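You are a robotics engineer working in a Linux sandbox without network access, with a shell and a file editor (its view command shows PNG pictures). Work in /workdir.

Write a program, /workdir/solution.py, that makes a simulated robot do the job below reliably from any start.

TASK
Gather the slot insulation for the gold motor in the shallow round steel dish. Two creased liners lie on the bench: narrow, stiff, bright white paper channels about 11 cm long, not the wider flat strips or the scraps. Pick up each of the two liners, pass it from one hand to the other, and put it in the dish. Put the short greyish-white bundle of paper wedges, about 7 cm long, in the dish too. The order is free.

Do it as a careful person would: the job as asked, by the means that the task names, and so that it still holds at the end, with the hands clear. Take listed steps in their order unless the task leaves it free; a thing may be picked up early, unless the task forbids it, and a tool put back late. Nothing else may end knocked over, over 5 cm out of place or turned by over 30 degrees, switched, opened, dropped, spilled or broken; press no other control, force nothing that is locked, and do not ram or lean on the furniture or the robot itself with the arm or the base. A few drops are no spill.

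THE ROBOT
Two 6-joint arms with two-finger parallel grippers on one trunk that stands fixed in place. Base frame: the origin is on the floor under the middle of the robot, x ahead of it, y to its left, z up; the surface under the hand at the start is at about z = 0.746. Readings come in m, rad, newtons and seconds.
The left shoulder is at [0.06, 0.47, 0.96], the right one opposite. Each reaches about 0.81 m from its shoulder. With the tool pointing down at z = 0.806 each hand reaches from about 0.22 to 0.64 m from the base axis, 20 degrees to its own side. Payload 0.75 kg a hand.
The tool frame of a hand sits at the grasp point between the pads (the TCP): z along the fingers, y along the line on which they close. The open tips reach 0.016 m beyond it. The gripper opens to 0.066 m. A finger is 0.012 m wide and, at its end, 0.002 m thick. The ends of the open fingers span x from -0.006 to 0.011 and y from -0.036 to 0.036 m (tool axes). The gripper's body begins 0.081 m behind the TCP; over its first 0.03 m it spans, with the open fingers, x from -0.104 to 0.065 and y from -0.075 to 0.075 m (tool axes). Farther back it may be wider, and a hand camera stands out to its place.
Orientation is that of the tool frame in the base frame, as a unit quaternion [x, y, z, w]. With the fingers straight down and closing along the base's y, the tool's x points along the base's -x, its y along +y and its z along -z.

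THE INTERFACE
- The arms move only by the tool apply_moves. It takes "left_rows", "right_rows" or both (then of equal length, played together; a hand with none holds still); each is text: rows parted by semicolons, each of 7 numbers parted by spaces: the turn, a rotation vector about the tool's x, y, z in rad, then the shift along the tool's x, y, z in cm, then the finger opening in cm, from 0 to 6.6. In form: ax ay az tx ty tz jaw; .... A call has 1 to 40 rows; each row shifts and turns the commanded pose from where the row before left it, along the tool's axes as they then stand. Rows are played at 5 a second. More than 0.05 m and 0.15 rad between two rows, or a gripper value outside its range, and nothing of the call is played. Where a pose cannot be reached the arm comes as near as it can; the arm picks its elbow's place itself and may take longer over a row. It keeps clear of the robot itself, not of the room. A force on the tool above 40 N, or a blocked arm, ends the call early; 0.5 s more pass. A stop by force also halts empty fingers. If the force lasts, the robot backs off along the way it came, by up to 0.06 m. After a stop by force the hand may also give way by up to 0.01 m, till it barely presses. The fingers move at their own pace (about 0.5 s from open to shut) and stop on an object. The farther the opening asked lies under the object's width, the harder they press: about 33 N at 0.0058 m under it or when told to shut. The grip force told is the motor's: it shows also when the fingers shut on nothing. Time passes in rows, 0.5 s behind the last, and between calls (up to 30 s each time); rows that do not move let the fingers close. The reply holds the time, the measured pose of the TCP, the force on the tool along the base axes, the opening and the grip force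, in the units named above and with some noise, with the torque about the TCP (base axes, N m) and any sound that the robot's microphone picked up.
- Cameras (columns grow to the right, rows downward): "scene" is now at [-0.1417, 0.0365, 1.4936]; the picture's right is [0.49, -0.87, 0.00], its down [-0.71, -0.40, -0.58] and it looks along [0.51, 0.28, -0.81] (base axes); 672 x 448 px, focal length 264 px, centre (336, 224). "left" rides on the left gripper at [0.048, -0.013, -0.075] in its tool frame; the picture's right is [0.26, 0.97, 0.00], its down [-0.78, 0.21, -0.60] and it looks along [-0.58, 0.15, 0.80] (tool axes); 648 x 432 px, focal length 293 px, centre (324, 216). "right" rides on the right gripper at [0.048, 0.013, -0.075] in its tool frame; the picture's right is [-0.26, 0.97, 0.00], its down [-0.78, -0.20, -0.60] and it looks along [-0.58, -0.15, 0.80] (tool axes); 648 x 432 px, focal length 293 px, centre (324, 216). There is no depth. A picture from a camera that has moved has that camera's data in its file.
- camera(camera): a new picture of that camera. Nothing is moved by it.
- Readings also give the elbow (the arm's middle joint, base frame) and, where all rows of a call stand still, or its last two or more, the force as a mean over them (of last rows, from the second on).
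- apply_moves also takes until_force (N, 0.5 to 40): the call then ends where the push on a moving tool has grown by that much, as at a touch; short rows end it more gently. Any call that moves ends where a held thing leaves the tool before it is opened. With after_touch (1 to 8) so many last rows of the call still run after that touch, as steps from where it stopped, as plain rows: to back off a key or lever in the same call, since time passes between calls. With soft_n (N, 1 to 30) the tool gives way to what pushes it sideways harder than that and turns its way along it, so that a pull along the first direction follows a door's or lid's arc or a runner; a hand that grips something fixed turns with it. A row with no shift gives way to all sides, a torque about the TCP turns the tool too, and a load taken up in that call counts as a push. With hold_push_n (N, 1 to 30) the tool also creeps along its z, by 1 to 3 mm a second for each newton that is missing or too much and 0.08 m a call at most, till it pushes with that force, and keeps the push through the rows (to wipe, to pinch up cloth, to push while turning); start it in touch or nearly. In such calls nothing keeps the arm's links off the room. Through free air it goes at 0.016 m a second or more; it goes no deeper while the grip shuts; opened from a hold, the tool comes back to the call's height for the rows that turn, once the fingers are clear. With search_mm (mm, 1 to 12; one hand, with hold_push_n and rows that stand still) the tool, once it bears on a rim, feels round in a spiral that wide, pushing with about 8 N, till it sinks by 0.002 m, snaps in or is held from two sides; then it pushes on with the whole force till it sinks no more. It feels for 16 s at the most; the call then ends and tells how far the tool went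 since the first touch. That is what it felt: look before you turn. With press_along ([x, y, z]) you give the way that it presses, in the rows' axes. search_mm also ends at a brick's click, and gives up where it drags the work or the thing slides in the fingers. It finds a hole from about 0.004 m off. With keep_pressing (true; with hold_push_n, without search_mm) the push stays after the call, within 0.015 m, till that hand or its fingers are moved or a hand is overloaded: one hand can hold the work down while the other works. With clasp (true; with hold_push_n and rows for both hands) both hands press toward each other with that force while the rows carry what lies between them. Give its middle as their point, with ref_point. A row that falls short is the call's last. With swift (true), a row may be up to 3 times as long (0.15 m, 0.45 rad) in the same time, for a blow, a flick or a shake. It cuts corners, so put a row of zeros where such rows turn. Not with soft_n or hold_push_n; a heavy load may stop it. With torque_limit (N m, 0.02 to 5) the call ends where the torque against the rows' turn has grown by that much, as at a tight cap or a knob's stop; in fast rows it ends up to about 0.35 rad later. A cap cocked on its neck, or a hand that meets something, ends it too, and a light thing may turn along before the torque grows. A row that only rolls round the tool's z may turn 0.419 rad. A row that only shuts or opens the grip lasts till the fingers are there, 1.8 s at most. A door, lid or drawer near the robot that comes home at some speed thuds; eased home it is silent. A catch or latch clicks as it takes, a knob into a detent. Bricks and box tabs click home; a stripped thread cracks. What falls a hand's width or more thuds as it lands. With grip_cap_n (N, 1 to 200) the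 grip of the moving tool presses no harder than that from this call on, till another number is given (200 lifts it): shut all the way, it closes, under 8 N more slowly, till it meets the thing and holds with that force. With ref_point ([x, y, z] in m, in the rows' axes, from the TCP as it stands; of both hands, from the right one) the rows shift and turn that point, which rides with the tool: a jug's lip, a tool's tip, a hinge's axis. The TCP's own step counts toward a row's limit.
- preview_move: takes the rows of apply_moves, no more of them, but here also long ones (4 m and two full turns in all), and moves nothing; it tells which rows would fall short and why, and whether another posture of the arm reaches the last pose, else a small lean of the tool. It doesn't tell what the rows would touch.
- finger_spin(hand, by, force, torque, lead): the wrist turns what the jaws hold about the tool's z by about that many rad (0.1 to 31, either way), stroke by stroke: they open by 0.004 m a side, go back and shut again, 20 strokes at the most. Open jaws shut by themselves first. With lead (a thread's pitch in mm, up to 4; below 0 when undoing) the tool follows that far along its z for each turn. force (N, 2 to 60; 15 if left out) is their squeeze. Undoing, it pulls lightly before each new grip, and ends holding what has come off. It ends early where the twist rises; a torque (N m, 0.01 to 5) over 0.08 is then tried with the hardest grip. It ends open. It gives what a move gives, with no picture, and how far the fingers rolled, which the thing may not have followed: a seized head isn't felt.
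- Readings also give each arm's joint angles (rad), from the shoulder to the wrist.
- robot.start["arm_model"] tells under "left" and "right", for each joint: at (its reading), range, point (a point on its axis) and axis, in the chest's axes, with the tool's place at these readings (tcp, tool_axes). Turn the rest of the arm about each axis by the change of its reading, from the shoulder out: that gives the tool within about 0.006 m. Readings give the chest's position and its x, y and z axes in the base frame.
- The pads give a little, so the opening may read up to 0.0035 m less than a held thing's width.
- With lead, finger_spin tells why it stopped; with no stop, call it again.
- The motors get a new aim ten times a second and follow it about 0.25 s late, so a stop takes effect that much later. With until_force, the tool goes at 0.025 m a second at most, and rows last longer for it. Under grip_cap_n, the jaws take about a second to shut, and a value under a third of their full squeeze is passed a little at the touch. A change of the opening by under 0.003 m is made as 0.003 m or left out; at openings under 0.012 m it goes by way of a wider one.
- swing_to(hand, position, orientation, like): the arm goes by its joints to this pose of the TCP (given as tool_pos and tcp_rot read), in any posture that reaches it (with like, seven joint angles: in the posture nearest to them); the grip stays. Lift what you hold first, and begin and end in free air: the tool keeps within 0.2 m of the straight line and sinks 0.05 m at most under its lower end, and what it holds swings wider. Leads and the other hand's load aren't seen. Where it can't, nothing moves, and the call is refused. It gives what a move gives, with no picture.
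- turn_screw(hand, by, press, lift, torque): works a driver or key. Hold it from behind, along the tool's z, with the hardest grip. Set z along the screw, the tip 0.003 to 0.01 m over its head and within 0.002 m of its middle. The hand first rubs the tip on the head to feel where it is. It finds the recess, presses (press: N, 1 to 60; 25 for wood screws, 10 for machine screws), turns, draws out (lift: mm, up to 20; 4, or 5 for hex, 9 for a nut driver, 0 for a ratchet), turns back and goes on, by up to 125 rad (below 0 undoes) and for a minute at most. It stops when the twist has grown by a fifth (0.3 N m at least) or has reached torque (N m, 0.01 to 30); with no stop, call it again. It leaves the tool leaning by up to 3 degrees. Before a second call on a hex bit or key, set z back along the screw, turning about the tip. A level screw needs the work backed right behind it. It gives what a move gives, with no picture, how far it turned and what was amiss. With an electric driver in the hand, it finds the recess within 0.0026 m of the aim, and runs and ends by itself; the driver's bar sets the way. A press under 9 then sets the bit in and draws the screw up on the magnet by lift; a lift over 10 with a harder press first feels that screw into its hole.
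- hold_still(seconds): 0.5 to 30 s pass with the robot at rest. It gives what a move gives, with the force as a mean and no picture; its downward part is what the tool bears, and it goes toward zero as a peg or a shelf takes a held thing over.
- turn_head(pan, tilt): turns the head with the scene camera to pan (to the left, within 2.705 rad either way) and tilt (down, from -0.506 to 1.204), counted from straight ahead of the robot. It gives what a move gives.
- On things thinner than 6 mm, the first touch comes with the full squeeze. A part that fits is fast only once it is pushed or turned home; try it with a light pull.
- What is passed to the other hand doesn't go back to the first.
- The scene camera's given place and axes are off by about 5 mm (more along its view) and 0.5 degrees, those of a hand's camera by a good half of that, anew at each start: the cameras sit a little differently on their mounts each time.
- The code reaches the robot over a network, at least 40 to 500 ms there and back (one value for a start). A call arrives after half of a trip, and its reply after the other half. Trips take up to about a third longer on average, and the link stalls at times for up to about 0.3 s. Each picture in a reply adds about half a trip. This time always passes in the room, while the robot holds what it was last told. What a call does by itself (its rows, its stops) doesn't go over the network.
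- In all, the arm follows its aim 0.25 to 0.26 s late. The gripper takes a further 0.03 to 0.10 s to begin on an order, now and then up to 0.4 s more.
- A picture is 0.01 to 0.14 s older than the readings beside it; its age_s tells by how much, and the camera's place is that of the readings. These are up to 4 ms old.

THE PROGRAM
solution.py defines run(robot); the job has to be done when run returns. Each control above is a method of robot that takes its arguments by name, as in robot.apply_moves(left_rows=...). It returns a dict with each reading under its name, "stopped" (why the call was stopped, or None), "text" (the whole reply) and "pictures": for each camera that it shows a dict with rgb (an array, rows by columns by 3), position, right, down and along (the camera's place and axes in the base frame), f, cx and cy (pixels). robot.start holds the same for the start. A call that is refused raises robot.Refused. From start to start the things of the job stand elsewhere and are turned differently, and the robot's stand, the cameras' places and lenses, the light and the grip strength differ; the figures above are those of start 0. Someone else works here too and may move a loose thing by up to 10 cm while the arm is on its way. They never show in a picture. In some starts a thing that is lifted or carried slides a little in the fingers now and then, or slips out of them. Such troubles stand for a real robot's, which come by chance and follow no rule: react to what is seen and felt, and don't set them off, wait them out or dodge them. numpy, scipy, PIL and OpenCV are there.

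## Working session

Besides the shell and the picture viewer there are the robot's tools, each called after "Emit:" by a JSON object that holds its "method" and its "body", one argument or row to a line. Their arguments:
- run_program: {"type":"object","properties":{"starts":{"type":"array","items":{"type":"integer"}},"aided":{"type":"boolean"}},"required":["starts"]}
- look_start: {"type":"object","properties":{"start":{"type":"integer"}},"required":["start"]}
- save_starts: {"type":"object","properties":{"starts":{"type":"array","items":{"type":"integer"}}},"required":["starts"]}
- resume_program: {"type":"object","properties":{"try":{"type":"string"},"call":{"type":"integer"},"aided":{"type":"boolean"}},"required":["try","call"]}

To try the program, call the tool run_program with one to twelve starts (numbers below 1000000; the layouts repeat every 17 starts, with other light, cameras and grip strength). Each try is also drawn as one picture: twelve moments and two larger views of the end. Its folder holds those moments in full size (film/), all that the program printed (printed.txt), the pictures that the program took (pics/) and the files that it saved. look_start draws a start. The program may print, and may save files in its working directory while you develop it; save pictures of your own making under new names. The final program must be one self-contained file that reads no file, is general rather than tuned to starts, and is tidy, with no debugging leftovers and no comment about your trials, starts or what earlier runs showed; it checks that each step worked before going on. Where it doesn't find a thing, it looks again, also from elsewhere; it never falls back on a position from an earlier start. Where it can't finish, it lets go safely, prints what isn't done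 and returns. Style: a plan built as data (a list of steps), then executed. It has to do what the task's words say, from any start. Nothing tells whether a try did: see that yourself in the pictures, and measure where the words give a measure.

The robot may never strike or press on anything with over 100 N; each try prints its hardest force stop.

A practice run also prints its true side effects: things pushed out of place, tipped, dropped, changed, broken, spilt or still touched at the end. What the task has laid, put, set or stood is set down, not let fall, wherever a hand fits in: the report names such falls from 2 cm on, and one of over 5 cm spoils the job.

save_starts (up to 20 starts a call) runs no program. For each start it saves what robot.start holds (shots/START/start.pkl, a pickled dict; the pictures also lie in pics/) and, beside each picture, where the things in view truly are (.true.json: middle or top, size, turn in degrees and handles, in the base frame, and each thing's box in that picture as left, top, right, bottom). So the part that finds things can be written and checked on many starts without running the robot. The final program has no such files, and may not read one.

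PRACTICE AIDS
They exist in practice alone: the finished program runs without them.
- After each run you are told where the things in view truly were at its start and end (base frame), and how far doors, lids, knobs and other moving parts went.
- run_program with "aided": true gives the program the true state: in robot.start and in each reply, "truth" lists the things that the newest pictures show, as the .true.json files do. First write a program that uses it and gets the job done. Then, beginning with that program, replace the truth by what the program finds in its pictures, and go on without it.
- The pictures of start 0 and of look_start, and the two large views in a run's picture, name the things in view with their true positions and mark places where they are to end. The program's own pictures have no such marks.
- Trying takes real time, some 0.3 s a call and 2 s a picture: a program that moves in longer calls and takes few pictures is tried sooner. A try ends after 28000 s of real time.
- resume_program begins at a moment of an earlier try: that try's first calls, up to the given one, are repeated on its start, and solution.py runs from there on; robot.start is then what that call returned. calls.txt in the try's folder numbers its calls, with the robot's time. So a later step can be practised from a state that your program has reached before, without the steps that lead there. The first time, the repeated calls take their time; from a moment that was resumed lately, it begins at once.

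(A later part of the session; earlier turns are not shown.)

View /workdir/pics/v.png

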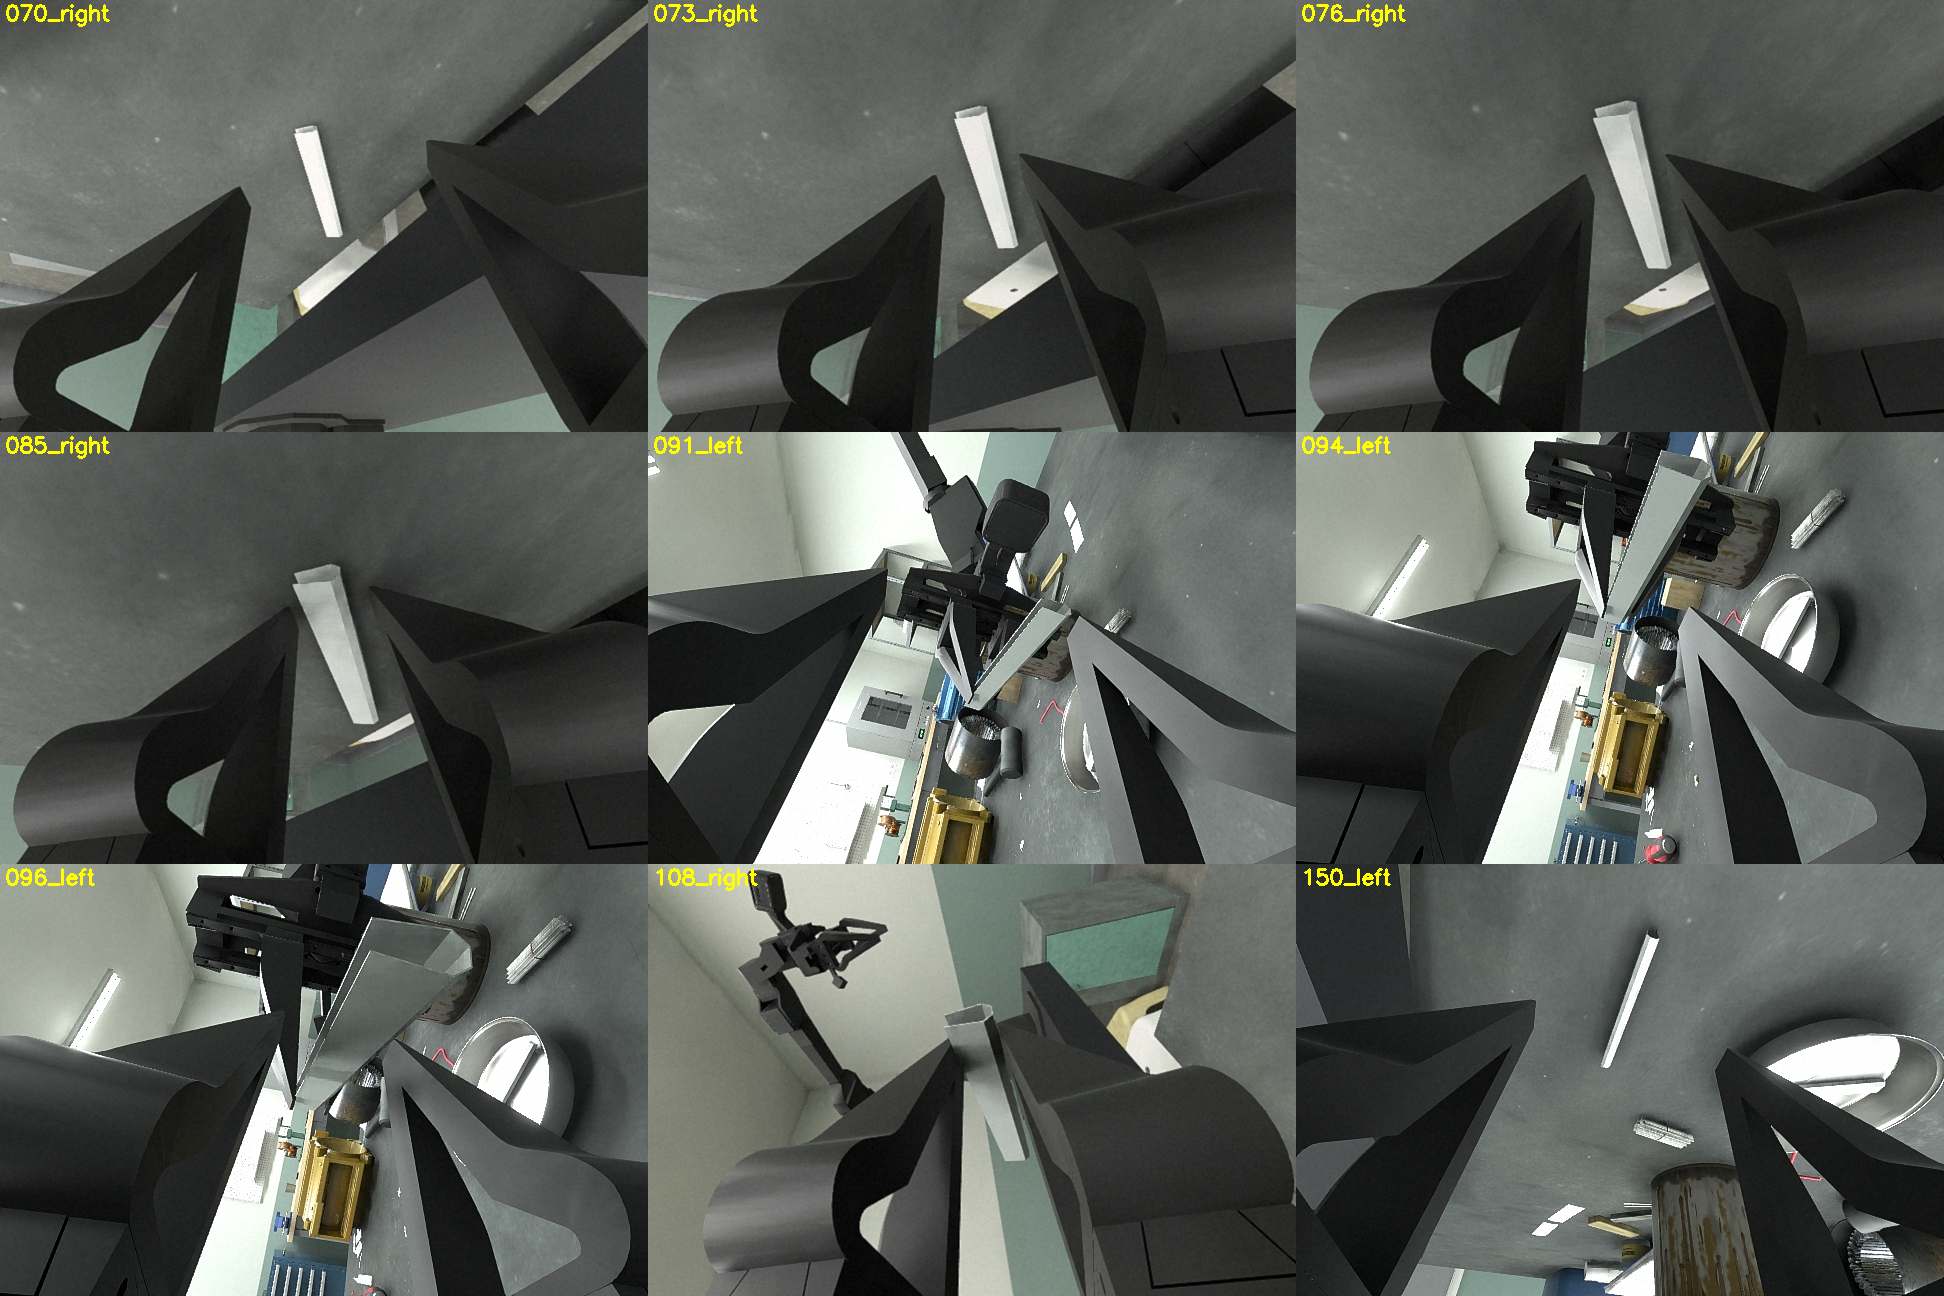

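```bash
cd /workdir && cat src/40_* src/50_* src/60_*
```

```text
# ---------------------------------------------------------------- seeing

def sample(image, pixels):
    return map_coordinates(image, [pixels[..., 1], pixels[..., 0]], order=1, mode="nearest")


class View:
    """One picture. Its camera sits at `mount` on `anchor`, which for a hand is the tool as read."""

    def __init__(self, picture, arm=None):
        self.arm = arm
        self.rgb = np.asarray(picture["rgb"], np.float32)
        self.focal = picture["f"]
        self.centre = np.array([picture["cx"], picture["cy"]]) - 0.5
        self.anchor, self.mount = camera_pose(picture), np.eye(4)
        self.grey = cv2.GaussianBlur(self.rgb.mean(axis=2), (0, 0), 0.8 if arm else 0.5)
        self.shown = np.pad(np.ones(np.subtract(self.grey.shape, 6), np.float32), 3)
        if arm:
            self.anchor = self.anchor @ inv(arm.mount)
            self.mount = shifted(arm.mount, arm.mount_error)
            self.grey = cv2.morphologyEx(self.grey, cv2.MORPH_CLOSE, disc(2))
            for finger in finger_points(arm.width):
                for first in range(0, len(finger) - 4, 4):
                    self.hide(finger[first:first + 8], 2 if arm.mount_support > 0.4 else 10)

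    def hide(self, points, margin):
        """Marks what lies behind a convex body that rides on the anchor."""
        hull = cv2.convexHull(self.project(points, self.mount).clip(-9999, 9999).round().astype(np.int32))
        cv2.fillConvexPoly(self.shown, hull, 0)
        cv2.polylines(self.shown, [hull], True, 0, 2 * margin)

    @property
    def camera(self):
        return self.anchor @ self.mount

    def project(self, points, camera):
        seen = carry(inv(camera), points)
        return seen[..., :2] / np.maximum(seen[..., 2:], 1e-3) * self.focal + self.centre

    def edge_lines(self, points, tangents, camera):
        """Where edge points lie in the picture, and the edges' normals there."""
        pixels = self.project(points, camera)
        along = self.project(points + tangents * 1e-4, camera) - pixels
        return pixels, along[:, ::-1] * (-1, 1) / (norm(along, axis=1, keepdims=True) + 1e-12)

    def slopes(self, blur):
        smooth = cv2.GaussianBlur(self.grey, (0, 0), blur)
        return np.dstack(np.gradient(smooth)[::-1]) * blur * np.sqrt(2 * np.pi)

    def snap(self, pixels, normals, reach, innermost=False):
        """An edge within `reach` of each pixel, and how steep it is.

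        It is the one that brightens most along the normal, or the innermost of all marked ones.
        """
        offsets = np.arange(-reach, reach + 0.01, 0.25)
        line = pixels[:, None] + offsets[:, None] * normals[:, None]
        rise = sample(self.grey, line + normals[:, None]) - sample(self.grey, line - normals[:, None])
        merit = rise * (1 - 0.3 * (offsets / max(reach, 6)) ** 2)
        if innermost:
            rise = np.abs(rise)
            marked = rise > np.maximum(EDGE_RISE, 0.25 * rise.max(axis=1, keepdims=True))
            merit = np.where(marked & (rise == maximum_filter1d(rise, 9)) & (offsets < reach - 0.1), offsets, -np.inf)
        best = merit.argmax(axis=1)
        rows = np.arange(len(pixels))
        return line[rows, best], rise[rows, best] * (np.abs(offsets[best]) < reach - 0.1)


def disc(radius):
    return cv2.getStructuringElement(cv2.MORPH_ELLIPSE, (2 * radius + 1,) * 2)


def slide(slopes, pixels, normals, parts, reach):
    """Slides an outline over a picture's slopes. Gives the shifts and how well all parts match at each."""
    reach = int(reach) // 2 * 2 + 2
    height, width = slopes.shape[:2]
    padded = np.pad(slopes, ((2 * reach + 1,) * 2, (2 * reach + 1,) * 2, (0, 0)))
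    corners = np.clip(pixels, -reach - 1, (width + reach, height + reach)).round().astype(int) + reach + 1
    scores = np.zeros((parts.max() + 1, reach + 1, reach + 1), np.float32)
    for (u, v), normal, part in zip(corners, normals.astype(np.float32), parts):
        rise = padded[v:v + 2 * reach + 1:2, u:u + 2 * reach + 1:2] @ normal
        scores[part] += np.tanh(rise / 50) / np.count_nonzero(parts == part)
    steps = np.arange(-reach, reach + 1, 2)
    return np.dstack(np.meshgrid(steps, steps)).reshape(-1, 2), np.sqrt(scores.clip(0.01)).mean(axis=0).ravel()


def measure_mount(view, arm):
    """How far a hand's camera sits from its given place, by its finger tips, and how much of them showed."""
    points, tangents = finger_edges(arm.width)
    slopes, trials = view.slopes(2.0), []
    for ahead in np.arange(-0.009, 0.0091, 0.003):
        pixels, normals = view.edge_lines(points, tangents, arm.mount @ pose((0, 0, ahead)))
        shifts, scores = slide(slopes, pixels, normals, np.arange(len(points)) // 10, 32)
        trials.append((scores.max(), pixels + shifts[scores.argmax()], normals))
    _, pixels, normals = max(trials, key=lambda trial: trial[0])
    error = np.zeros(3)
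    for reach in (5, 3, 2):
        found, rise = view.snap(pixels, normals, reach)

        def misses(offset):
            off = ((view.project(points, shifted(arm.mount, offset)) - found) * normals).sum(axis=1)
            return np.r_[off[rise > EDGE_RISE], offset / 0.004]

        error = least_squares(misses, error, loss="cauchy", x_scale=0.001).x
        pixels, normals = view.edge_lines(points, tangents, shifted(arm.mount, error))
    fits = (rise > EDGE_RISE) & (np.abs(((pixels - found) * normals).sum(axis=1)) < 1.2)
    return error, fits.reshape(2, -1).mean(axis=1).min()


class Match(NamedTuple):
    """Points of a shape, and the edges in a view that they should lie on."""
    view: View
    points: np.ndarray
    pixels: np.ndarray
    normals: np.ndarray


class Track:
    """A resting thing, followed through the views of one camera.

    The state holds the thing's shift and turn from the guess, the turn of the true tool from the
    read one, the thing's stretch in length and girth, and the play of the tool in each view.
    """

    def __init__(self, shape, guess, shift_doubt, turn_doubt, skew_doubt=0.05):
        self.shape, self.guess, self.matches = shape, guess, []
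        self.doubt = np.r_[shift_doubt, turn_doubt, [skew_doubt] * 3, shape.size_doubt]
        self.state, self.support = np.zeros(len(self.doubt)), 0.0

    def pose_in(self, state):
        return shifted(self.guess @ pose(turn=state[3:6]), state[:3])

    @property
    def pose(self):
        return self.pose_in(self.state)

    @property
    def skew(self):
        return pose(turn=self.state[6:9])

    def eye(self, state, view, index):
        """The camera of a view in the thing's frame."""
        return inv(self.pose_in(state)) @ view.anchor @ pose(state[11 + 3 * index:][:3], state[6:9]) @ view.mount

    def sized(self, state, points):
        return points * (1 + np.where(self.shape.girth_axes, state[10], state[9]))

    def expect(self, state, view):
        eye = self.eye(state, view, len(self.matches))
        points, tangents, parts = self.shape.outline(eye[:3, 3])
        pixels, normals = view.edge_lines(self.sized(state, points), tangents, eye)
        normals *= np.sign(((view.project(points.mean(axis=0), eye) - pixels) * normals).sum(axis=1, keepdims=True))
        return Match(view, points, pixels, -normals if self.shape is LEDGE else normals), parts

    def misses(self, state, match, index):
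        pixels = match.view.project(self.sized(state, match.points), self.eye(state, match.view, index))
        return ((pixels - match.pixels) * match.normals).sum(axis=1) / self.shape.roughness

    def agreement(self, state, match, index):
        return 1 / (1 + (self.misses(state, match, index) / 1.5) ** 4)

    def solve(self, state, doubt, matches):
        def terms(trial):
            off = np.concatenate([self.misses(trial, match, index) for index, match in enumerate(matches)])
            return np.r_[0.8 * np.sign(off) * np.sqrt(np.log1p(off * off)), trial / doubt]

        return least_squares(terms, state, x_scale=doubt, max_nfev=15, ftol=1e-3).x

    def candidates(self, state, view, reach, swing):
        """The likeliest states, each with the outline's shift in the picture, within `reach` and `swing`.

        A liner in mid-air may also nod, which changes how long it looks.
        """
        ray = self.pose[:3, 3] - view.camera[:3, 3]
        pixel_reach = min(reach / norm(ray) * view.focal, 150)
        slopes = view.slopes(2.0) * view.shown[..., None]

        def best_place(ahead, nod, turn):
            trial = state.copy()
            trial[:6] += *ray * ahead, 0, nod, turn
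            match, parts = self.expect(trial, view)
            shifts, scores = slide(slopes, match.pixels, match.normals, parts, pixel_reach)
            scores -= 0.04 * (norm(shifts, axis=1) / pixel_reach) ** 2
            return scores.max(), trial, shifts[scores.argmax()]

        nods = spread(swing * (self.shape is LINER_BACK), 0.07)
        found = [max((best_place(ahead, nod, turn) for turn in spread(swing, 0.045)), key=itemgetter(0))
                 for ahead in spread(reach / norm(ray), 0.035 if len(nods) == 1 else 0.07) for nod in nods]
        found.sort(key=itemgetter(0), reverse=True)
        return [(state, 0)] + [(trial, shift) for score, trial, shift in found[:20] if score > 0.75 * found[0][0]]

    def refine(self, state, doubt, view, shift):
        """Draws an outline onto the picture's edges. Gives the share of it that they bear out."""
        match = self.expect(state, view)[0]
        match = match._replace(pixels=match.pixels + shift)
        for reach in (6, 4, 3, 2 + self.shape.roughness / 2):
            found, rise = view.snap(match.pixels, match.normals, reach, innermost=self.shape is LINER_BACK)
            shown = sample(view.shown, match.pixels) > 0.5
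            good = shown & (rise > EDGE_RISE)
            if good.sum() < 12:
                return 0.0, state, None
            kept = Match(view, match.points[good], found[good], match.normals[good])
            state = self.solve(state, doubt, self.matches + [kept])
            match = self.expect(state, view)[0]
        borne = np.tanh(rise[good] / (1.5 * EDGE_RISE)) * self.agreement(state, kept, len(self.matches))
        return borne.sum() / max(shown.sum(), 24), state, kept

    def add(self, view, reach, swing=0.0):
        """Looks for the thing in one more view; tells whether it is there."""
        state, doubt = np.r_[self.state, 0, 0, 0], np.r_[self.doubt, [TOOL_PLAY] * 3]

        def merit(support, trial, _):
            earlier = sum(self.agreement(trial, match, index).mean() for index, match in enumerate(self.matches))
            return support + earlier - 0.003 * norm(trial / doubt) ** 2

        fits = [self.refine(trial, doubt, view, shift) for trial, shift in self.candidates(state, view, reach, swing)]
        support, state, match = max(fits, key=lambda fit: merit(*fit))
        self.trace = (view, support, state, doubt, len(self.matches))  #DEV
        self.support = support
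        if support < LEAST_SUPPORT or np.abs(state / doubt).max() > 4.5:
            return False
        self.state, self.doubt = state, doubt
        self.matches.append(match)
        return True

    def overrun(self):
        """How clearly a bar goes on past the ends of its outline in the first view, from 0 to 1."""
        view, (length, width, _) = self.matches[0].view, self.shape.half
        beyond = np.linspace(length + 0.018, length + 0.04, 12)
        stretches = np.linspace(-0.8, 0.8, 12) * length, beyond, -beyond
        points = [[[(x, y, 0) for y in (0, -width - 0.012, width + 0.012)] for x in stretch] for stretch in stretches]
        pixels = view.project(np.array(points), self.eye(self.state, view, 0))
        grey, shown = sample(view.grey, pixels), sample(view.shown, pixels[:, :, 0])
        within, *past = np.median((grey[..., 0] - grey[..., 1:].max(axis=-1)) * shown, axis=1)
        return np.clip(max(past) / max(within, 4 * EDGE_RISE), 0, 1)


def spread(reach, step):
    """Values from -reach to reach, no more than `step` apart."""
    return np.linspace(-reach, reach, 2 * int(np.ceil(reach / step)) + 1)


class Patch(NamedTuple):
    """A pale patch on the bench, as seen from above. `bias` tells how far from half its contrast it is outlined."""
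    centre: np.ndarray
    yaw: float
    length: float
    width: float
    whiteness: float
    tint: float
    cut_end: int
    bias: float


def pale_patches(view, bench):
    """The patches that stand out pale from the bench around them."""
    cell, height = 0.0015, bench + 0.006
    x, y = np.meshgrid(np.arange(0.12, 0.9, cell), np.arange(-1.1, 1.1, cell))
    plane = np.dstack([x, y, np.full_like(x, height)])
    eye = view.camera[:3, 3]
    pixels = view.project(plane, view.camera).clip(-9999, 9999).astype(np.float32)
    rgb = cv2.GaussianBlur(cv2.remap(view.rgb, pixels, None, cv2.INTER_LINEAR), (0, 0), 0.9)
    shown = cv2.remap(view.shown, pixels, None, cv2.INTER_LINEAR) > 0.5
    at_plate = plane + (eye - plane) * (PLATE_TOP - height) / (eye[2] - height)
    shown &= (at_plate[..., 0] > PLATE_FRONT + 0.014) | (np.abs(at_plate[..., 1]) > PLATE_SIDE)
    if not shown.any():
        return []
    grey = rgb.mean(axis=2) * shown
    white, patches = np.percentile(view.grey, 99.8), []
    for threshold in white * np.arange(0.3, 0.95, 0.035):
        _, labels, boxes, _ = cv2.connectedComponentsWithStats((grey > threshold).astype(np.uint8))
        areas = boxes[:, 4] * cell ** 2
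        for label in np.flatnonzero((areas > 0.0003) & (areas < 0.022)):
            left, top, wide, tall, _ = boxes[label]
            box = np.s_[max(top - 8, 0):top + tall + 8, max(left - 8, 0):left + wide + 8]
            mask = (labels[box] == label).astype(np.uint8)
            inside, border = mask > 0, cv2.dilate(mask, disc(3)) > 0
            around = (cv2.dilate(mask, disc(7)) > 0) & ~border & shown[box]
            if around.sum() < 20:
                continue
            level, ground = np.percentile(grey[box][inside], 70), np.median(grey[box][around])
            bias = abs((threshold - ground) / max(level - ground, 1) - 0.5)
            if bias > 0.25 or level < 1.25 * ground:
                continue
            spots = plane[box][inside]
            centre = spots.mean(axis=0)
            variances, axes = np.linalg.eigh(np.cov(spots[:, :2].T))
            width, length = np.sqrt(12 * variances.clip(1e-9))
            if areas[label] < 0.8 * width * length:
                continue
            colour = rgb[box][inside].mean(axis=0) / (rgb[box][around].mean(axis=0) + 1)
            cut = plane[box][border & ~shown[box]]
            cut_end = int(np.sign((cut.mean(axis=0) - centre)[:2] @ axes[:, 1])) if len(cut) else 0
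            patches.append(Patch(centre, np.arctan2(axes[1, 1], axes[0, 1]), length, width, level / white,
                                 np.ptp(colour) / colour.mean(), cut_end, bias))
    return patches


def distinct(rated):
    """The patches from pairs of rating and patch, the lowest rated first, and only one for each spot."""
< truncated lines 300-428 >
...t32))
        return cv2.pointPolygonTest(hull, (float(point[0]), float(point[1])), True)

    def room(self, points, radii=0.0, but=None):
        """The least distance from these points to the robot's plate and to what stands on the bench."""
        x, _, z = points.T
        distances = [solid_distance(x - PLATE_FRONT, z - PLATE_TOP) - PLATE_GUARD]
        if self.can is not None:
            beside = norm(points[:, :2] - self.can[:2], axis=1) - CAN_RADIUS
            distances.append(solid_distance(beside, z - self.bench - CAN_HEIGHT) - CAN_DOUBT)
        if self.dish is not None:
            distances.append(DISH.wall_distance(carry(inv(self.dish), points)) + LIGHT_ALLOWANCE)
        for thing in self.loose():
            if thing.found and thing is not but:
                distances.append(box_distance(carry(inv(thing.pose), points), thing.shape.half) + LIGHT_ALLOWANCE)
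        return (np.min(distances, axis=0) - radii).min()

    def risk(self, arm, tool, opening, but=None):
        """How awkward a pose is: near the joints' ends, near obstacles or like one that led to a setback."""
        posture = arm.chain.solve(tool, spare=0.05)
        if posture is None:
            return np.inf
        points, radii = arm_points(arm, posture, opening)
        room = min(self.room(points, radii, but), carry(tool, GRIPPER_BODY)[:, 2].min() - self.bench)
        likeness = sum(np.exp(-norm(np.divide(gap(tool, goal), (0.3, 0.2))))
                       for who, goal in self.shunned if who is arm)
        strain = dread(arm.chain.spare(posture), 0.16) + STRETCH_COST * max(STRETCHED_BEND - posture[2], 0)
        return strain + dread(room, 0.008) + RETRY_COST * likeness

    def path(self, arm, target):
        """Postures from here to a pose, joint by joint, arched as little as keeps the way clear."""
        begin, end = arm.posture, arm.chain.solve(target)
        if end is None:
            raise Setback(f"the {arm.side} hand does not reach that far")
        other = self.other(arm)
        others, other_radii = arm_points(other, other.posture, other.width)

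        def room(posture):
            points, radii = arm_points(arm, posture, max(arm.opening, arm.width))
            if arm.load:
                load = carry(arm.chain.place(posture)[0] @ inv(arm.load.grip), arm.load.shape.points)
                points, radii = np.vstack([points, load]), np.r_[radii, np.zeros(len(load))]
            apart = (cdist(points, others) - radii[:, None] - other_radii).min()
            return min(self.room(points, radii), apart, (points[:, 2] - radii).min() - self.bench - CLUTTER_HEIGHT)

        needed = min(TRAVEL_ROOM, room(begin) - 0.005, room(end) - 0.005)
        least_spare = min(arm.chain.spare(begin), 0) - 0.1
        for arch, lifting in product(np.arange(0, 0.9, 0.08), LIFTING_JOINTS):
            rows = int((np.abs(end - begin) / JOINT_PACE).max() + 2 * arch / JOINT_PACE[1]) + 3
            postures = [begin + share * (end - begin) - 2 * arch * np.sqrt(share * (1 - share)) * lifting
                        for share in eased(rows)]
            if all(arm.chain.spare(posture) > least_spare and room(posture) >= needed for posture in postures):
                self.arch = arch  #DEV
                return postures
        raise Setback(f"there is no clear way for the {arm.side} hand")


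def solid_distance(beside, above):
    """The distance to an upright solid from points that lie so far beside and above it."""
    return np.hypot(beside.clip(0), above.clip(0)) + np.maximum(beside, above).clip(None, 0)


def dread(margin, scale):
    """A cost that grows steeply as a margin is used up."""
    return 6 * np.exp(-margin / scale) if margin > 0 else np.inf


# ---------------------------------------------------------------- choosing poses

SAME_WAY, HALF_TURN, OVERTURN = np.eye(4), pose(turn=(0, 0, np.pi)), pose(turn=(0, np.pi, 0))

# Where a hand stands off from its working pose, to look or to clear the other hand.
FAR_LOOK, NEAR_LOOK = pose((0.02, 0, -0.1)), pose((0.004, 0, -0.045))
TAKER_LOOK, DISH_LOOK = pose((0.032, 0, -0.07), (0, 0.26, 0)), pose((0.025, 0, -0.17))
BACK_OFF = pose((0, 0, -0.075))

# Where along a bar the fingers may pinch it, the best first, and how they may lean along it or cant across it.
MIDDLE_SPOTS, END_SPOTS, TAKE_SPOTS = (0.0, 0.012), (0.039, 0.042, 0.046), (0.002, 0.014, 0.026)
PICK_LEANS = np.radians((0, 8, -8, 16, -16, 23, -23, 30, -30, -36, -41))
PICK_CANTS = np.radians((0, 6, -6, 12, -12))
TAKE_LEANS = np.radians((-15, -20, -24, -28, -32, -36, -41, -46))
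USUAL_LEAN, TAKE_DEPTH = np.radians(-20), 0.009
RAKE_SPOTS, RAKE_BEYOND, RAKE_LEAN, RAKE_PULL = (0.033, 0.016, 0.0), 0.016, np.radians(-44), 0.06

# How much wider than a thing the fingers open around it.
PICK_ROOM, TAKE_ROOM, RELEASE_ROOM = 0.014, 0.022, 0.008

# Where no surface guides the tips, the fingers have to be set well, or the liner may roll out of a firm hold.
FREE_TOLERANCE, TIP_CLEARANCE, FIRM_WIDTH = (0.0025, 0.001, 0.0018), 0.0007, 0.0132

LINER_SPACING, DISH_TILTS, LEDGE_INSET = 0.022, (0.0, 0.1, 0.2), 0.016


class Choice(NamedTuple):
    cost: float = np.inf
    option: object = None


def cheapest(options, further_cost):
    """The best of some pairs of cost and option, working out further costs only where they may matter."""
    best = Choice()
    for cost, option in sorted(options, key=itemgetter(0)):
        if cost >= best.cost:
            break
        cost += further_cost(option)
        if cost < best.cost:
            best = Choice(cost, option)
    return best


def required(choice, what):
    if choice.option is None:
        raise Setback(f"there is no safe pose to {what}")
    return choice.option


def pinch(along, depth, lean):
    """The tool in a bar's frame, leant along it, with the tips `depth` past a point on its axis."""
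    return pose((along, 0, 0), (0, lean, 0)) @ pose((0, 0, depth)) @ pose(-FINGER_TIP)


def low_pinch(shape, along, lean):
    """The pinch whose tips are level with a lying bar's underside."""
    return pinch(along, shape.half[2] / np.cos(lean) - 0.005 * abs(np.tan(lean)), lean)


def lean_cost(lean):
    return (lean / 0.55) ** 2 + 20 * max(abs(lean) - 0.63, 0)


def cant_cost(cant, lean):
    """The upper finger of a canted hand gets hold of less, and of only a corner if the hand leans too."""
    return abs(cant) * (10 + 60 * (abs(cant) + abs(lean)))


def overhang(shape, grip, opening):
    """How far the lowest corner of the fingers lies under a thing's underside."""
    return carry(grip, finger_points(opening))[..., 2].max() - shape.half[2]


def pinch_spots(shape, destination):
    """A liner that is still to be passed is held by one end, all else near its middle."""
    if shape is BUNDLE or destination is place_in_dish:
        return MIDDLE_SPOTS
    return END_SPOTS[1:2] if destination is place_on_ledge else END_SPOTS


def grip_to_pick(scene, arm, thing, destination, like=None, skew=SAME_WAY):
    """The best grip in which to pick a thing up for a destination; with `like`, the best close to that one."""
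    width, options = 2 * thing.shape.half[1], []
    for (rank, along), lean in product(enumerate(pinch_spots(thing.shape, destination)), PICK_LEANS):
        for end, cant in product((SAME_WAY, HALF_TURN), PICK_CANTS):
            grip = end @ pose(turn=(cant, 0, 0)) @ low_pinch(thing.shape, along, lean)
            if like is None or gap(like, grip)[1] < 0.3:
                options.append((0.4 * rank ** 2 + lean_cost(lean) + cant_cost(cant, lean), (grip, along, lean)))

    @cache
    def onward(along, lean):
        return destination(scene, arm, thing, low_pinch(thing.shape, along, lean)).cost if destination else 0.0

    def risk(option):
        tool = thing.pose @ option[0] @ inv(skew)
        stages = [(tool, width + PICK_ROOM), (raised(tool, LIFT), width)]
        stages += [(tool @ FAR_LOOK, FULL_OPENING)] * (like is None)
        worst = max(scene.risk(arm, *stage, but=thing) for stage in stages)
        return worst + 0.1 * gap(arm.ahead, tool)[1] + onward(*option[1:]) if worst < np.inf else worst

    best = cheapest(options, risk)
    return best._replace(option=best.option and best.option[0])


def set_down_risk(scene, arm, thing, tool):
    opening = 2 * thing.shape.half[1] + RELEASE_ROOM
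    return max(scene.risk(arm, raised(tool, height), opening, but=thing) for height in (0, LIFT))


def place_in_dish(scene, arm, thing, grip=None):
    """The best place for a thing in the dish's frame: the liners side by side, else on top of what is there."""
    grip = thing.grip if grip is None else grip
    shape, inside = thing.shape, [other for other in scene.things if other.in_dish]
    top = min((other.pose[2, 3] - other.shape.half[2] for other in inside), default=0.0)
    turns = [pose((0, 0, top - shape.half[2]), (0, 0, yaw)) for yaw in np.radians(range(0, 360, 10))]
    if shape is BUNDLE:
        rests = [(30 * along, turn @ pose((along, 0, 0))) for turn in turns for along in (0, 0.012)]
    elif not inside:
        rests = [(0.5 * (side == 0), turn @ pose((0, side * LINER_SPACING / 2, 0)))
                 for turn in turns for side in (-1, 0, 1)]
    else:
        rests = [(1.5, turn) for turn in turns]
        if len(inside) == 1 and inside[0].shape is LINER and inside[0].pose[:2, 3].any():
            rests += [(0.0, HALF_TURN @ inside[0].pose @ end) for end in (SAME_WAY, HALF_TURN)]
    options = [(cost + 8 * tilt, rest @ pose((0, 0, -shape.half[0] * np.sin(tilt)), (0, -tilt, 0)))
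               for cost, rest in rests for tilt in DISH_TILTS]

    def risk(place):
        tool = scene.dish @ place @ grip
        tool = raised(tool, max(carry(place @ grip, finger_points(0))[..., 2].max(), 0))
        return 0.05 * gap(arm.ahead, tool)[1] + set_down_risk(scene, arm, thing, tool)

    return cheapest([entry for entry in options if arm.chain.reaches(scene.dish @ entry[1] @ grip)], risk)


def grip_to_take(scene, arm, thing):
    """The grip in which a hand best takes a liner over, for putting it in the dish afterwards."""
    options = [(0.4 * rank + lean_cost(lean - USUAL_LEAN), pinch(along, TAKE_DEPTH, lean))
               for rank, along in enumerate(TAKE_SPOTS) for lean in TAKE_LEANS]
    return cheapest(options, lambda grip: place_in_dish(scene, arm, thing, grip).cost)


def wrist_cost(arm, tool):
    """Small corrections need large turns of a wrist that is nearly straight."""
    posture = arm.chain.solve(tool)
    return np.inf if posture is None else dread(abs(posture[4]), 0.2) + 0.2 * posture[3] ** 2


def place_to_meet(scene, giver, thing, taking):
    """Where a liner is best handed over: level, over the bench, with the hands facing each other."""
    hands = [(giver, thing.grip, BACK_OFF), (scene.other(giver), OVERTURN @ taking, TAKER_LOOK)]
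    across, options = pose(turn=(giver.outward * np.pi / 2, 0, 0)), []
    for x, y, height in product(np.arange(0.26, 0.45, 0.04), np.arange(-0.2, 0.21, 0.05), (0.14, 0.18, 0.22, 0.26)):
        cost = 3 * height + 15 * np.clip(0.03 - scene.over_bench((x, y)), 0, 0.2) + 10 * max(PLATE_FRONT + 0.14 - x, 0)
        cost += 10 * max(0.18 - norm(scene.dish[:2, 3] - (x, y)), 0)
        for yaw in np.radians(range(-45, 46, 15)):
            place = pose((x, y, scene.bench + height), (0, 0, yaw)) @ across
            options.append((cost + sum(wrist_cost(arm, place @ grip) for arm, grip, _ in hands), place))

    def risk(place):
        return sum(max(scene.risk(arm, raised(place @ grip @ stage, -0.015), FULL_OPENING)
                       for stage in (SAME_WAY, apart)) for arm, grip, apart in hands)

    return cheapest(options, risk)


def place_on_bench(scene, arm, thing, picker):
    """A free place on the bench for a held thing, from where the hand `picker` can pick it up."""
    shape, options = thing.shape, []
    usual = low_pinch(shape, pinch_spots(shape, None)[0], USUAL_LEAN)
    seen = np.vstack(scene.bench_points)
    for x, y in product(*[np.arange(low, high, 0.025) for low, high in zip(seen.min(axis=0)[:2], seen.max(axis=0))]):
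        within = scene.over_bench((x, y))
        for yaw in np.radians(range(0, 360, 15)) if within > -0.005 else ():
            place = lying((x, y, scene.bench + shape.half[2]), yaw)
            if arm.chain.reaches(place @ thing.grip):
                room = scene.room(carry(place, shape.points), but=thing)
                options.append((dread(room, 0.02) + 10 * max(0.03 - within, 0), place))

    def risk(place):
        again = min(set_down_risk(scene, picker, thing, place @ end @ usual) for end in (SAME_WAY, HALF_TURN))
        return again + set_down_risk(scene, arm, thing, place @ thing.grip) if again < np.inf else again

    return cheapest(options, risk)


def place_on_ledge(scene, arm, thing, grip=None):
    """A place for a liner on the robot's own plate, with the held end jutting out over the front edge."""
    grip = thing.grip if grip is None else grip
    middle = (PLATE_FRONT - LEDGE_INSET, 0, PLATE_TOP + LINER.half[2])
    free = not any(other.on_ledge for other in scene.loose() if other is not thing)
    options = [(0.0, lying(middle, yaw)) for yaw in (0, np.pi) if free and thing.shape is LINER]
    return cheapest(options, lambda place: set_down_risk(scene, arm, thing, place @ grip))


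def rake_pull(arm, thing):
    toward = (arm.chain.shoulder - thing.pose[:3, 3]) * (1, 1, 0)
    return RAKE_PULL * toward / norm(toward)


def grip_to_rake(scene, arm, thing):
    """Where shut fingers that lean out from the shoulder best stand behind a liner."""
    x, y, _ = carry(inv(thing.pose), arm.chain.shoulder)
    leaning = pose(turn=(0, 0, np.arctan2(y, x))) @ low_pinch(LINER, 0, RAKE_LEAN)
    options = [(0.6 * rank, shifted(leaning, np.copysign((along, RAKE_BEYOND, 0), (x, -y, 0))))
               for rank, along in enumerate(RAKE_SPOTS) if thing.shape is LINER]
    places = [shifted(thing.pose, share * rake_pull(arm, thing)) for share in (0, 0.5, 1)]
    return cheapest(options, lambda grip: max(set_down_risk(scene, arm, thing, place @ grip) for place in places))


def place_nearer(scene, arm, thing):
    """About where a liner gets to when its nearer end is raked in and the other trails after."""
    cost, grip = grip_to_rake(scene, arm, thing)
    ends = [carry(thing.pose, (side * RAKE_SPOTS[0], 0, 0)) for side in (-1, 1)]
    lead, trail = sorted(ends, key=lambda end: norm(end - arm.chain.shoulder))
    run = lead + rake_pull(arm, thing) - trail
    return Choice() if grip is None else Choice(cost, lying(trail + run / 2, np.arctan2(run[1], run[0])))


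def vantage(scene, arm, tool, stand_off):
    """The pose from which to look before going down to `tool`, or as near to it as the arm gets."""
    views = [(3 * share, blend(tool @ stand_off, raised(tool, LIFT), share)) for share in np.linspace(0, 1, 5)]
    return required(cheapest(views, lambda view: scene.risk(arm, view, arm.width)), "look from")
```

```bash
cd /workdir && cat dev/build.sh dev/final.sh; ls dev; bash dev/build.sh; sed -n 296,432p <(cat src/40_* src/50_* src/60_*)
```

```text
#!/bin/bash
cd /workdir; cat src/*.py dev/logwrap.py $1 > solution.py; python3 -m py_compile solution.py
#!/bin/bash
cd /workdir; cat src/*.py | grep -v '#DEV' | python3 -c "import sys; print(sys.stdin.read().rstrip())" > solution.py; python3 -m py_compile solution.py
an1.py
body.py
build.sh
calls.py
camerr.py
depths.py
dishcal.py
draw.py
ed.py
exp1.py
exp2.py
exp3.py
exp4.py
exp5.py
exp6.py
exp_base.py
exp_base2.py
faults.py
final.sh
fingfit.py
fingfit2.py
fingfit3.py
health.py
inhand.py
kin.py
lag.py
lagfit.py
layouts.py
ledge.py
lib.py
logwrap.py
lowers.py
mk_deep.py
mk_ease.py
mk_takes.py
mont.py
moves.py
ov.py
plate.py
probe_stretch.py
puterr.py
replay.py
rerun.py
short.py
t_059.py
t_bench.py
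t_bend.py
t_c2.py
t_calls.py
t_cants.py
t_chan.py
t_cmp.py
t_confirm.py
t_deep.py
t_dish.py
t_dish2.py
t_ends.py
t_far.py
t_force.py
t_hand.py
t_held.py
t_hold.py
t_hv.py
t_m.py
t_mc.py
t_mount.py
t_odd.py
t_plan.py
t_plan2.py
t_rank.py
t_rims.py
t_slide.py
t_slide2.py
t_survey.py
t_take.py
t_take2.py
t_take3.py
t_track.py
t_truth.py
t_under.py
texts.py
x_hold.py
x_noslide.py
x_slid.py
x_stretch.py
zoom.py
zz.py


def distinct(rated):
    """The patches from pairs of rating and patch, the lowest rated first, and only one for each spot."""
    kept = []
    for _, patch in sorted(rated, key=itemgetter(0)):
        if all(norm(patch.centre - other.centre) > 0.02 for other in kept):
            kept.append(patch)
    return kept


def bars_among(patches, view, shape, dish):
    """Poses of the patches around the dish that look like a shape, the likeliest first."""
    length, width = 2 * shape.half[:2]
    eye, rated = view.camera[:3, 3], []
    for patch in patches:
        sight = eye - patch.centre
        at_rim = patch.centre + sight * (dish[2, 3] + DISH.depth - patch.centre[2]) / sight[2]
        distance = min(norm(spot[:2] - dish[:2, 3]) for spot in (patch.centre, at_rim))
        missing = max(length - patch.length, 0) if patch.cut_end else 0
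        odd = norm([(patch.length + missing - length - 0.002) / 0.006, (patch.width - width - 0.001) / 0.003,
                    (patch.whiteness - shape.whiteness) / 0.08, patch.tint / 0.07, patch.bias / 0.12,
                    missing / length / 0.25, max(distance - WORK_RADIUS, 0) / 0.04])
        if odd < 3.8 and distance > DISH.rim_radius + (HAND_VIEW_DOUBT if view.arm else HEAD_VIEW_DOUBT):
            whole = carry(lying(patch.centre, patch.yaw), (patch.cut_end * missing / 2, 0, 0))
            rated.append((odd, patch._replace(centre=whole)))
    bars_among.rated = rated  #DEV
    return [lying(patch.centre, patch.yaw) for patch in distinct(rated)]


def dish_among(patches, view, bench, known):
    """The pose of the dish: near where it was known to be, else at a round pale patch. None if it doesn't show."""
    if known is None:
        round_ones = [(patch.bias, patch) for patch in patches
                      if 0.07 < patch.length < 0.16 and patch.width > 0.5 * patch.length and patch.tint < 0.25]
        spots = [(patch.centre, 0.04) for patch in distinct(round_ones)]
    else:
        spots = [(known[:3, 3] + (x, y, 0), 0.05) for x, y in product((0, -0.08, 0.08), repeat=2)]
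    best, best_merit = None, SURE_SUPPORT
    for spot, reach in spots:
        guess = lying((*spot[:2], bench + DISH.floor_height), 0)
        track = Track(DISH, guess, (0.03, 0.03, 0.004), (0.02, 0.02, 0.001), skew_doubt=0.002)
        if track.add(view, reach):
            out_of_place = known is None and not bars_among(patches, view, LINER, track.pose)
            if (merit := track.support - 0.1 * out_of_place) > best_merit:
                best, best_merit = track.pose, merit
    return best


def find_can(view, bench, dish):
    """Where the tall can stands, from its dark mouth over a brown wall; None if it doesn't show."""
    grid = np.array(list(product(*[middle + spread(2 * WORK_RADIUS, 0.008) for middle in dish[:2, 3]], [bench])))
    grid = grid[grid[:, 0] > PLATE_FRONT - 0.1]
    toward = view.camera[:3, 3] - grid
    facing = np.arctan2(toward[:, 1], toward[:, 0])[:, None]

    def ring(image, radius, height, span):
        angles = facing + np.linspace(-span, span, 16)
        points = grid[:, None] + np.dstack([radius * np.cos(angles), radius * np.sin(angles), height + 0 * angles])
        return sample(image, view.project(points, view.camera))

    logs = np.log(cv2.GaussianBlur(view.rgb, (0, 0), 1.0) + 8)
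    light, warmth = logs.mean(axis=2), logs[..., 0] - logs[..., 2]
    warmth = (warmth - np.median(warmth)).clip(-0.1, 0.25)
    dark = (np.median(light) - light).clip(-0.3, 0.7)
    mouth = sum(ring(dark, share * CAN_RADIUS, CAN_HEIGHT, 3).mean(axis=1) for share in (0.4, 0.8)) / 2
    wall = sum(ring(2 * warmth + dark.clip(None, 0.2), CAN_RADIUS, height, 1.2).mean(axis=1)
               for height in (0.02, 0.08, 0.14)) / 3
    behind = ring(dark, -1.2 * CAN_RADIUS, CAN_HEIGHT, 1.6).mean(axis=1)
    score = (mouth + wall - 0.5 * behind.clip(0)) * ring(view.shown, CAN_RADIUS, CAN_HEIGHT, 3).min(axis=1)
    find_can.score = score.max()  #DEV
    return grid[score.argmax()] if score.max() > 1.0 else None


# ---------------------------------------------------------------- the scene

@dataclass(eq=False)
class Thing:
    """One of the things to gather. `grip` is the true tool's pose in its frame while it is held."""
    shape: Bar
    pose: np.ndarray = None
    found: bool = False
    grip: np.ndarray = None
    passed_to: Arm = None
    in_dish: bool = False

    @property
    def on_ledge(self):
        return self.found and self.pose[2, 3] > PLATE_TOP - 0.03


GRIPPER_BODY = np.array([*product((-0.028, 0.028), np.linspace(-0.075, 0.075, 5), (-0.115, -0.081)),
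                         *product((-0.104, -0.07), (-0.025, 0.025), (-0.14, -0.085)),
                         *product([0.065], (-0.03, 0.03), (-0.1, -0.072))])
LINK_RADIUS = 0.04


def arm_points(arm, posture, opening):
    """Points on the gripper and in the forearm, and how far the arm extends around each."""
    tool, elbow, wrist = arm.chain.place(posture)
    hand = carry(tool, np.vstack([*finger_points(opening), GRIPPER_BODY]))
    links = np.vstack([np.linspace(carry(tool, (0, 0, -0.13)), wrist, 3), np.linspace(wrist, elbow, 8)[1:]])
    return np.vstack([hand, links]), np.r_[np.zeros(len(hand)), np.full(len(links), LINK_RADIUS)]


class Scene:
    """What is known of the bench, the things on it and the two arms."""

    def __init__(self, robot):
        self.link = Link(robot)
        self.arms = [Arm(self.link, "left"), Arm(self.link, "right")]
        self.things = [Thing(LINER), Thing(LINER), Thing(BUNDLE)]
        self.bench, self.bench_points = ROUGH_BENCH, []
        self.dish, self.can = None, None
        self.tried, self.goals, self.shunned = [], [], []

    def other(self, arm):
        return self.arms[arm is self.arms[0]]

    def holder(self, thing):
        return next((arm for arm in self.arms if arm.load is thing), None)

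    def loose(self):
        return [thing for thing in self.things if not thing.in_dish and not self.holder(thing)]

    @property
    def middle(self):
        """The middle of the things seen on the bench; straight ahead while there are none."""
        return np.vstack(self.bench_points or [(0.4, 0, 0)]).mean(axis=0)[:2]

    def over_bench(self, point):
        """How far a point lies within the part of the bench on which things have been seen."""
        hull = cv2.convexHull(np.vstack(self.bench_points)[:, :2].astype(np.float32))
        return cv2.pointPolygonTest(hull, (float(point[0]), float(point[1])), True)

    def room(self, points, radii=0.0, but=None):
        """The least distance from these points to the robot's plate and to what stands on the bench."""
```

Emit:
{"method": "run_program", "body": {
  "starts": [560518,738875]
}}

```text
start 560518: the program ran to its end; ended at 289 s after 147 calls; force stops 0; side effects: none; picture: runs/066_start560518/film.png
truly, at the start (base frame, m): creased slot liner middle [0.398, 0.083, 0.744], turned 101.0 degrees; steel parts dish middle [0.482, -0.049, 0.761], turned 80.0 degrees; creased slot liner middle [0.24, 0.034, 0.744], turned -138.0 degrees; short wedge bundle middle [0.417, -0.188, 0.747], turned 85.0 degrees; paper scrap middle [0.535, 0.167, 0.742], turned 85.0 degrees; open varnish can middle [0.552, -0.308, 0.825], turned 105.0 degrees; paper scrap middle [0.586, -0.118, 0.741], turned 85.0 degrees; red wire offcut middle [0.631, -0.174, 0.742], turned 85.0 degrees; paper offcut middle [0.608, -0.092, 0.741], its own corners [[0.595, -0.084, 0.74], [0.595, -0.1, 0.74], [0.621, -0.099, 0.74], [0.62, -0.083, 0.74]], 100% lying open; white wire offcut middle [0.516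, -0.425, 0.742], turned 85.0 degrees; flat steel bar middle [0.577, -0.414, 0.746], turned 139.0 degrees; flat liner blank middle [0.401, -0.553, 0.741], its own corners [[0.425, -0.499, 0.74], [0.391, -0.495, 0.74], [0.377, -0.606, 0.74], [0.41, -0.61, 0.741]], 100% lying open
truly, at the end (base frame, m): creased slot liner middle [0.491, -0.061, 0.757], turned 124.0 degrees; steel parts dish middle [0.482, -0.049, 0.761], turned 80.0 degrees; creased slot liner middle [0.481, -0.048, 0.764], turned 41.0 degrees; short wedge bundle middle [0.478, -0.049, 0.774], turned 134.0 degrees; flat liner blank middle [0.401, -0.553, 0.741], its own corners [[0.425, -0.499, 0.74], [0.391, -0.495, 0.74], [0.377, -0.606, 0.74], [0.41, -0.61, 0.741]], 100% lying open; wooden tamping stick middle [0.513, -0.56, 0.747], turned 69.0 degrees; open varnish can middle [0.552, -0.308, 0.825], turned 105.0 degrees; white wire offcut middle [0.516, -0.425, 0.742], turned 85.0 degrees; flat liner blank middle [0.388, -0.687, 0.741], its own corners [[0.407, -0.632, 0.74], [0.373, -0.631, 0.74], [0.369, -0.742, 0.74], [0.403, -0.744, 0.74]], 100% lying open; flat steel bar middle [0.577, -0.414, 0.746], turned 139.0 degrees
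Both liners and the wedge bundle are in the dish.

start 738875: the program ran to its end; ended at 338 s after 161 calls; force stops 0; side effects: none; picture: runs/066_start738875/film.png
truly, at the start (base frame, m): creased slot liner middle [0.241, 0.123, 0.744], turned -5.0 degrees; steel parts dish middle [0.473, 0.001, 0.761], turned 161.0 degrees; creased slot liner middle [0.238, -0.048, 0.744], turned 77.0 degrees; short wedge bundle middle [0.432, -0.173, 0.747], turned 91.0 degrees; paper scrap middle [0.507, 0.193, 0.742], turned 91.0 degrees; paper offcut middle [0.61, -0.055, 0.741], its own corners [[0.596, -0.049, 0.741], [0.599, -0.065, 0.741], [0.624, -0.061, 0.741], [0.621, -0.045, 0.741]], 100% lying open; paper scrap middle [0.591, -0.084, 0.741], turned 91.0 degrees; open varnish can middle [0.58, -0.276, 0.825], turned 111.0 degrees; red wire offcut middle [0.643, -0.135, 0.742], turned 91.0 degrees; crumpled paper scrap middle [0.768, 0.113, 0.742], turned 111.0 degrees
truly, at the end (base frame, m): creased slot liner middle [0.476, 0.001, 0.764], turned -41.0 degrees; steel parts dish middle [0.473, 0.001, 0.761], turned 161.0 degrees; creased slot liner middle [0.485, 0.01, 0.757], turned -129.0 degrees; short wedge bundle middle [0.467, -0.001, 0.773], turned 139.0 degrees; flat liner blank middle [0.458, -0.537, 0.741], its own corners [[0.476, -0.481, 0.741], [0.442, -0.481, 0.741], [0.44, -0.593, 0.741], [0.474, -0.593, 0.741]], 100% lying open; wooden tamping stick middle [0.57, -0.532, 0.747], turned 76.0 degrees; flat liner blank middle [0.461, -0.672, 0.741], its own corners [[0.474, -0.615, 0.741], [0.44, -0.618, 0.741], [0.448, -0.729, 0.741], [0.482, -0.727, 0.741]], 100% lying open; white wire offcut middle [0.558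, -0.397, 0.742], turned 91.0 degrees; open varnish can middle [0.58, -0.276, 0.825], turned 111.0 degrees
Setback in pick_up: the liner has left the left hand
Both liners and the wedge bundle are in the dish.
```

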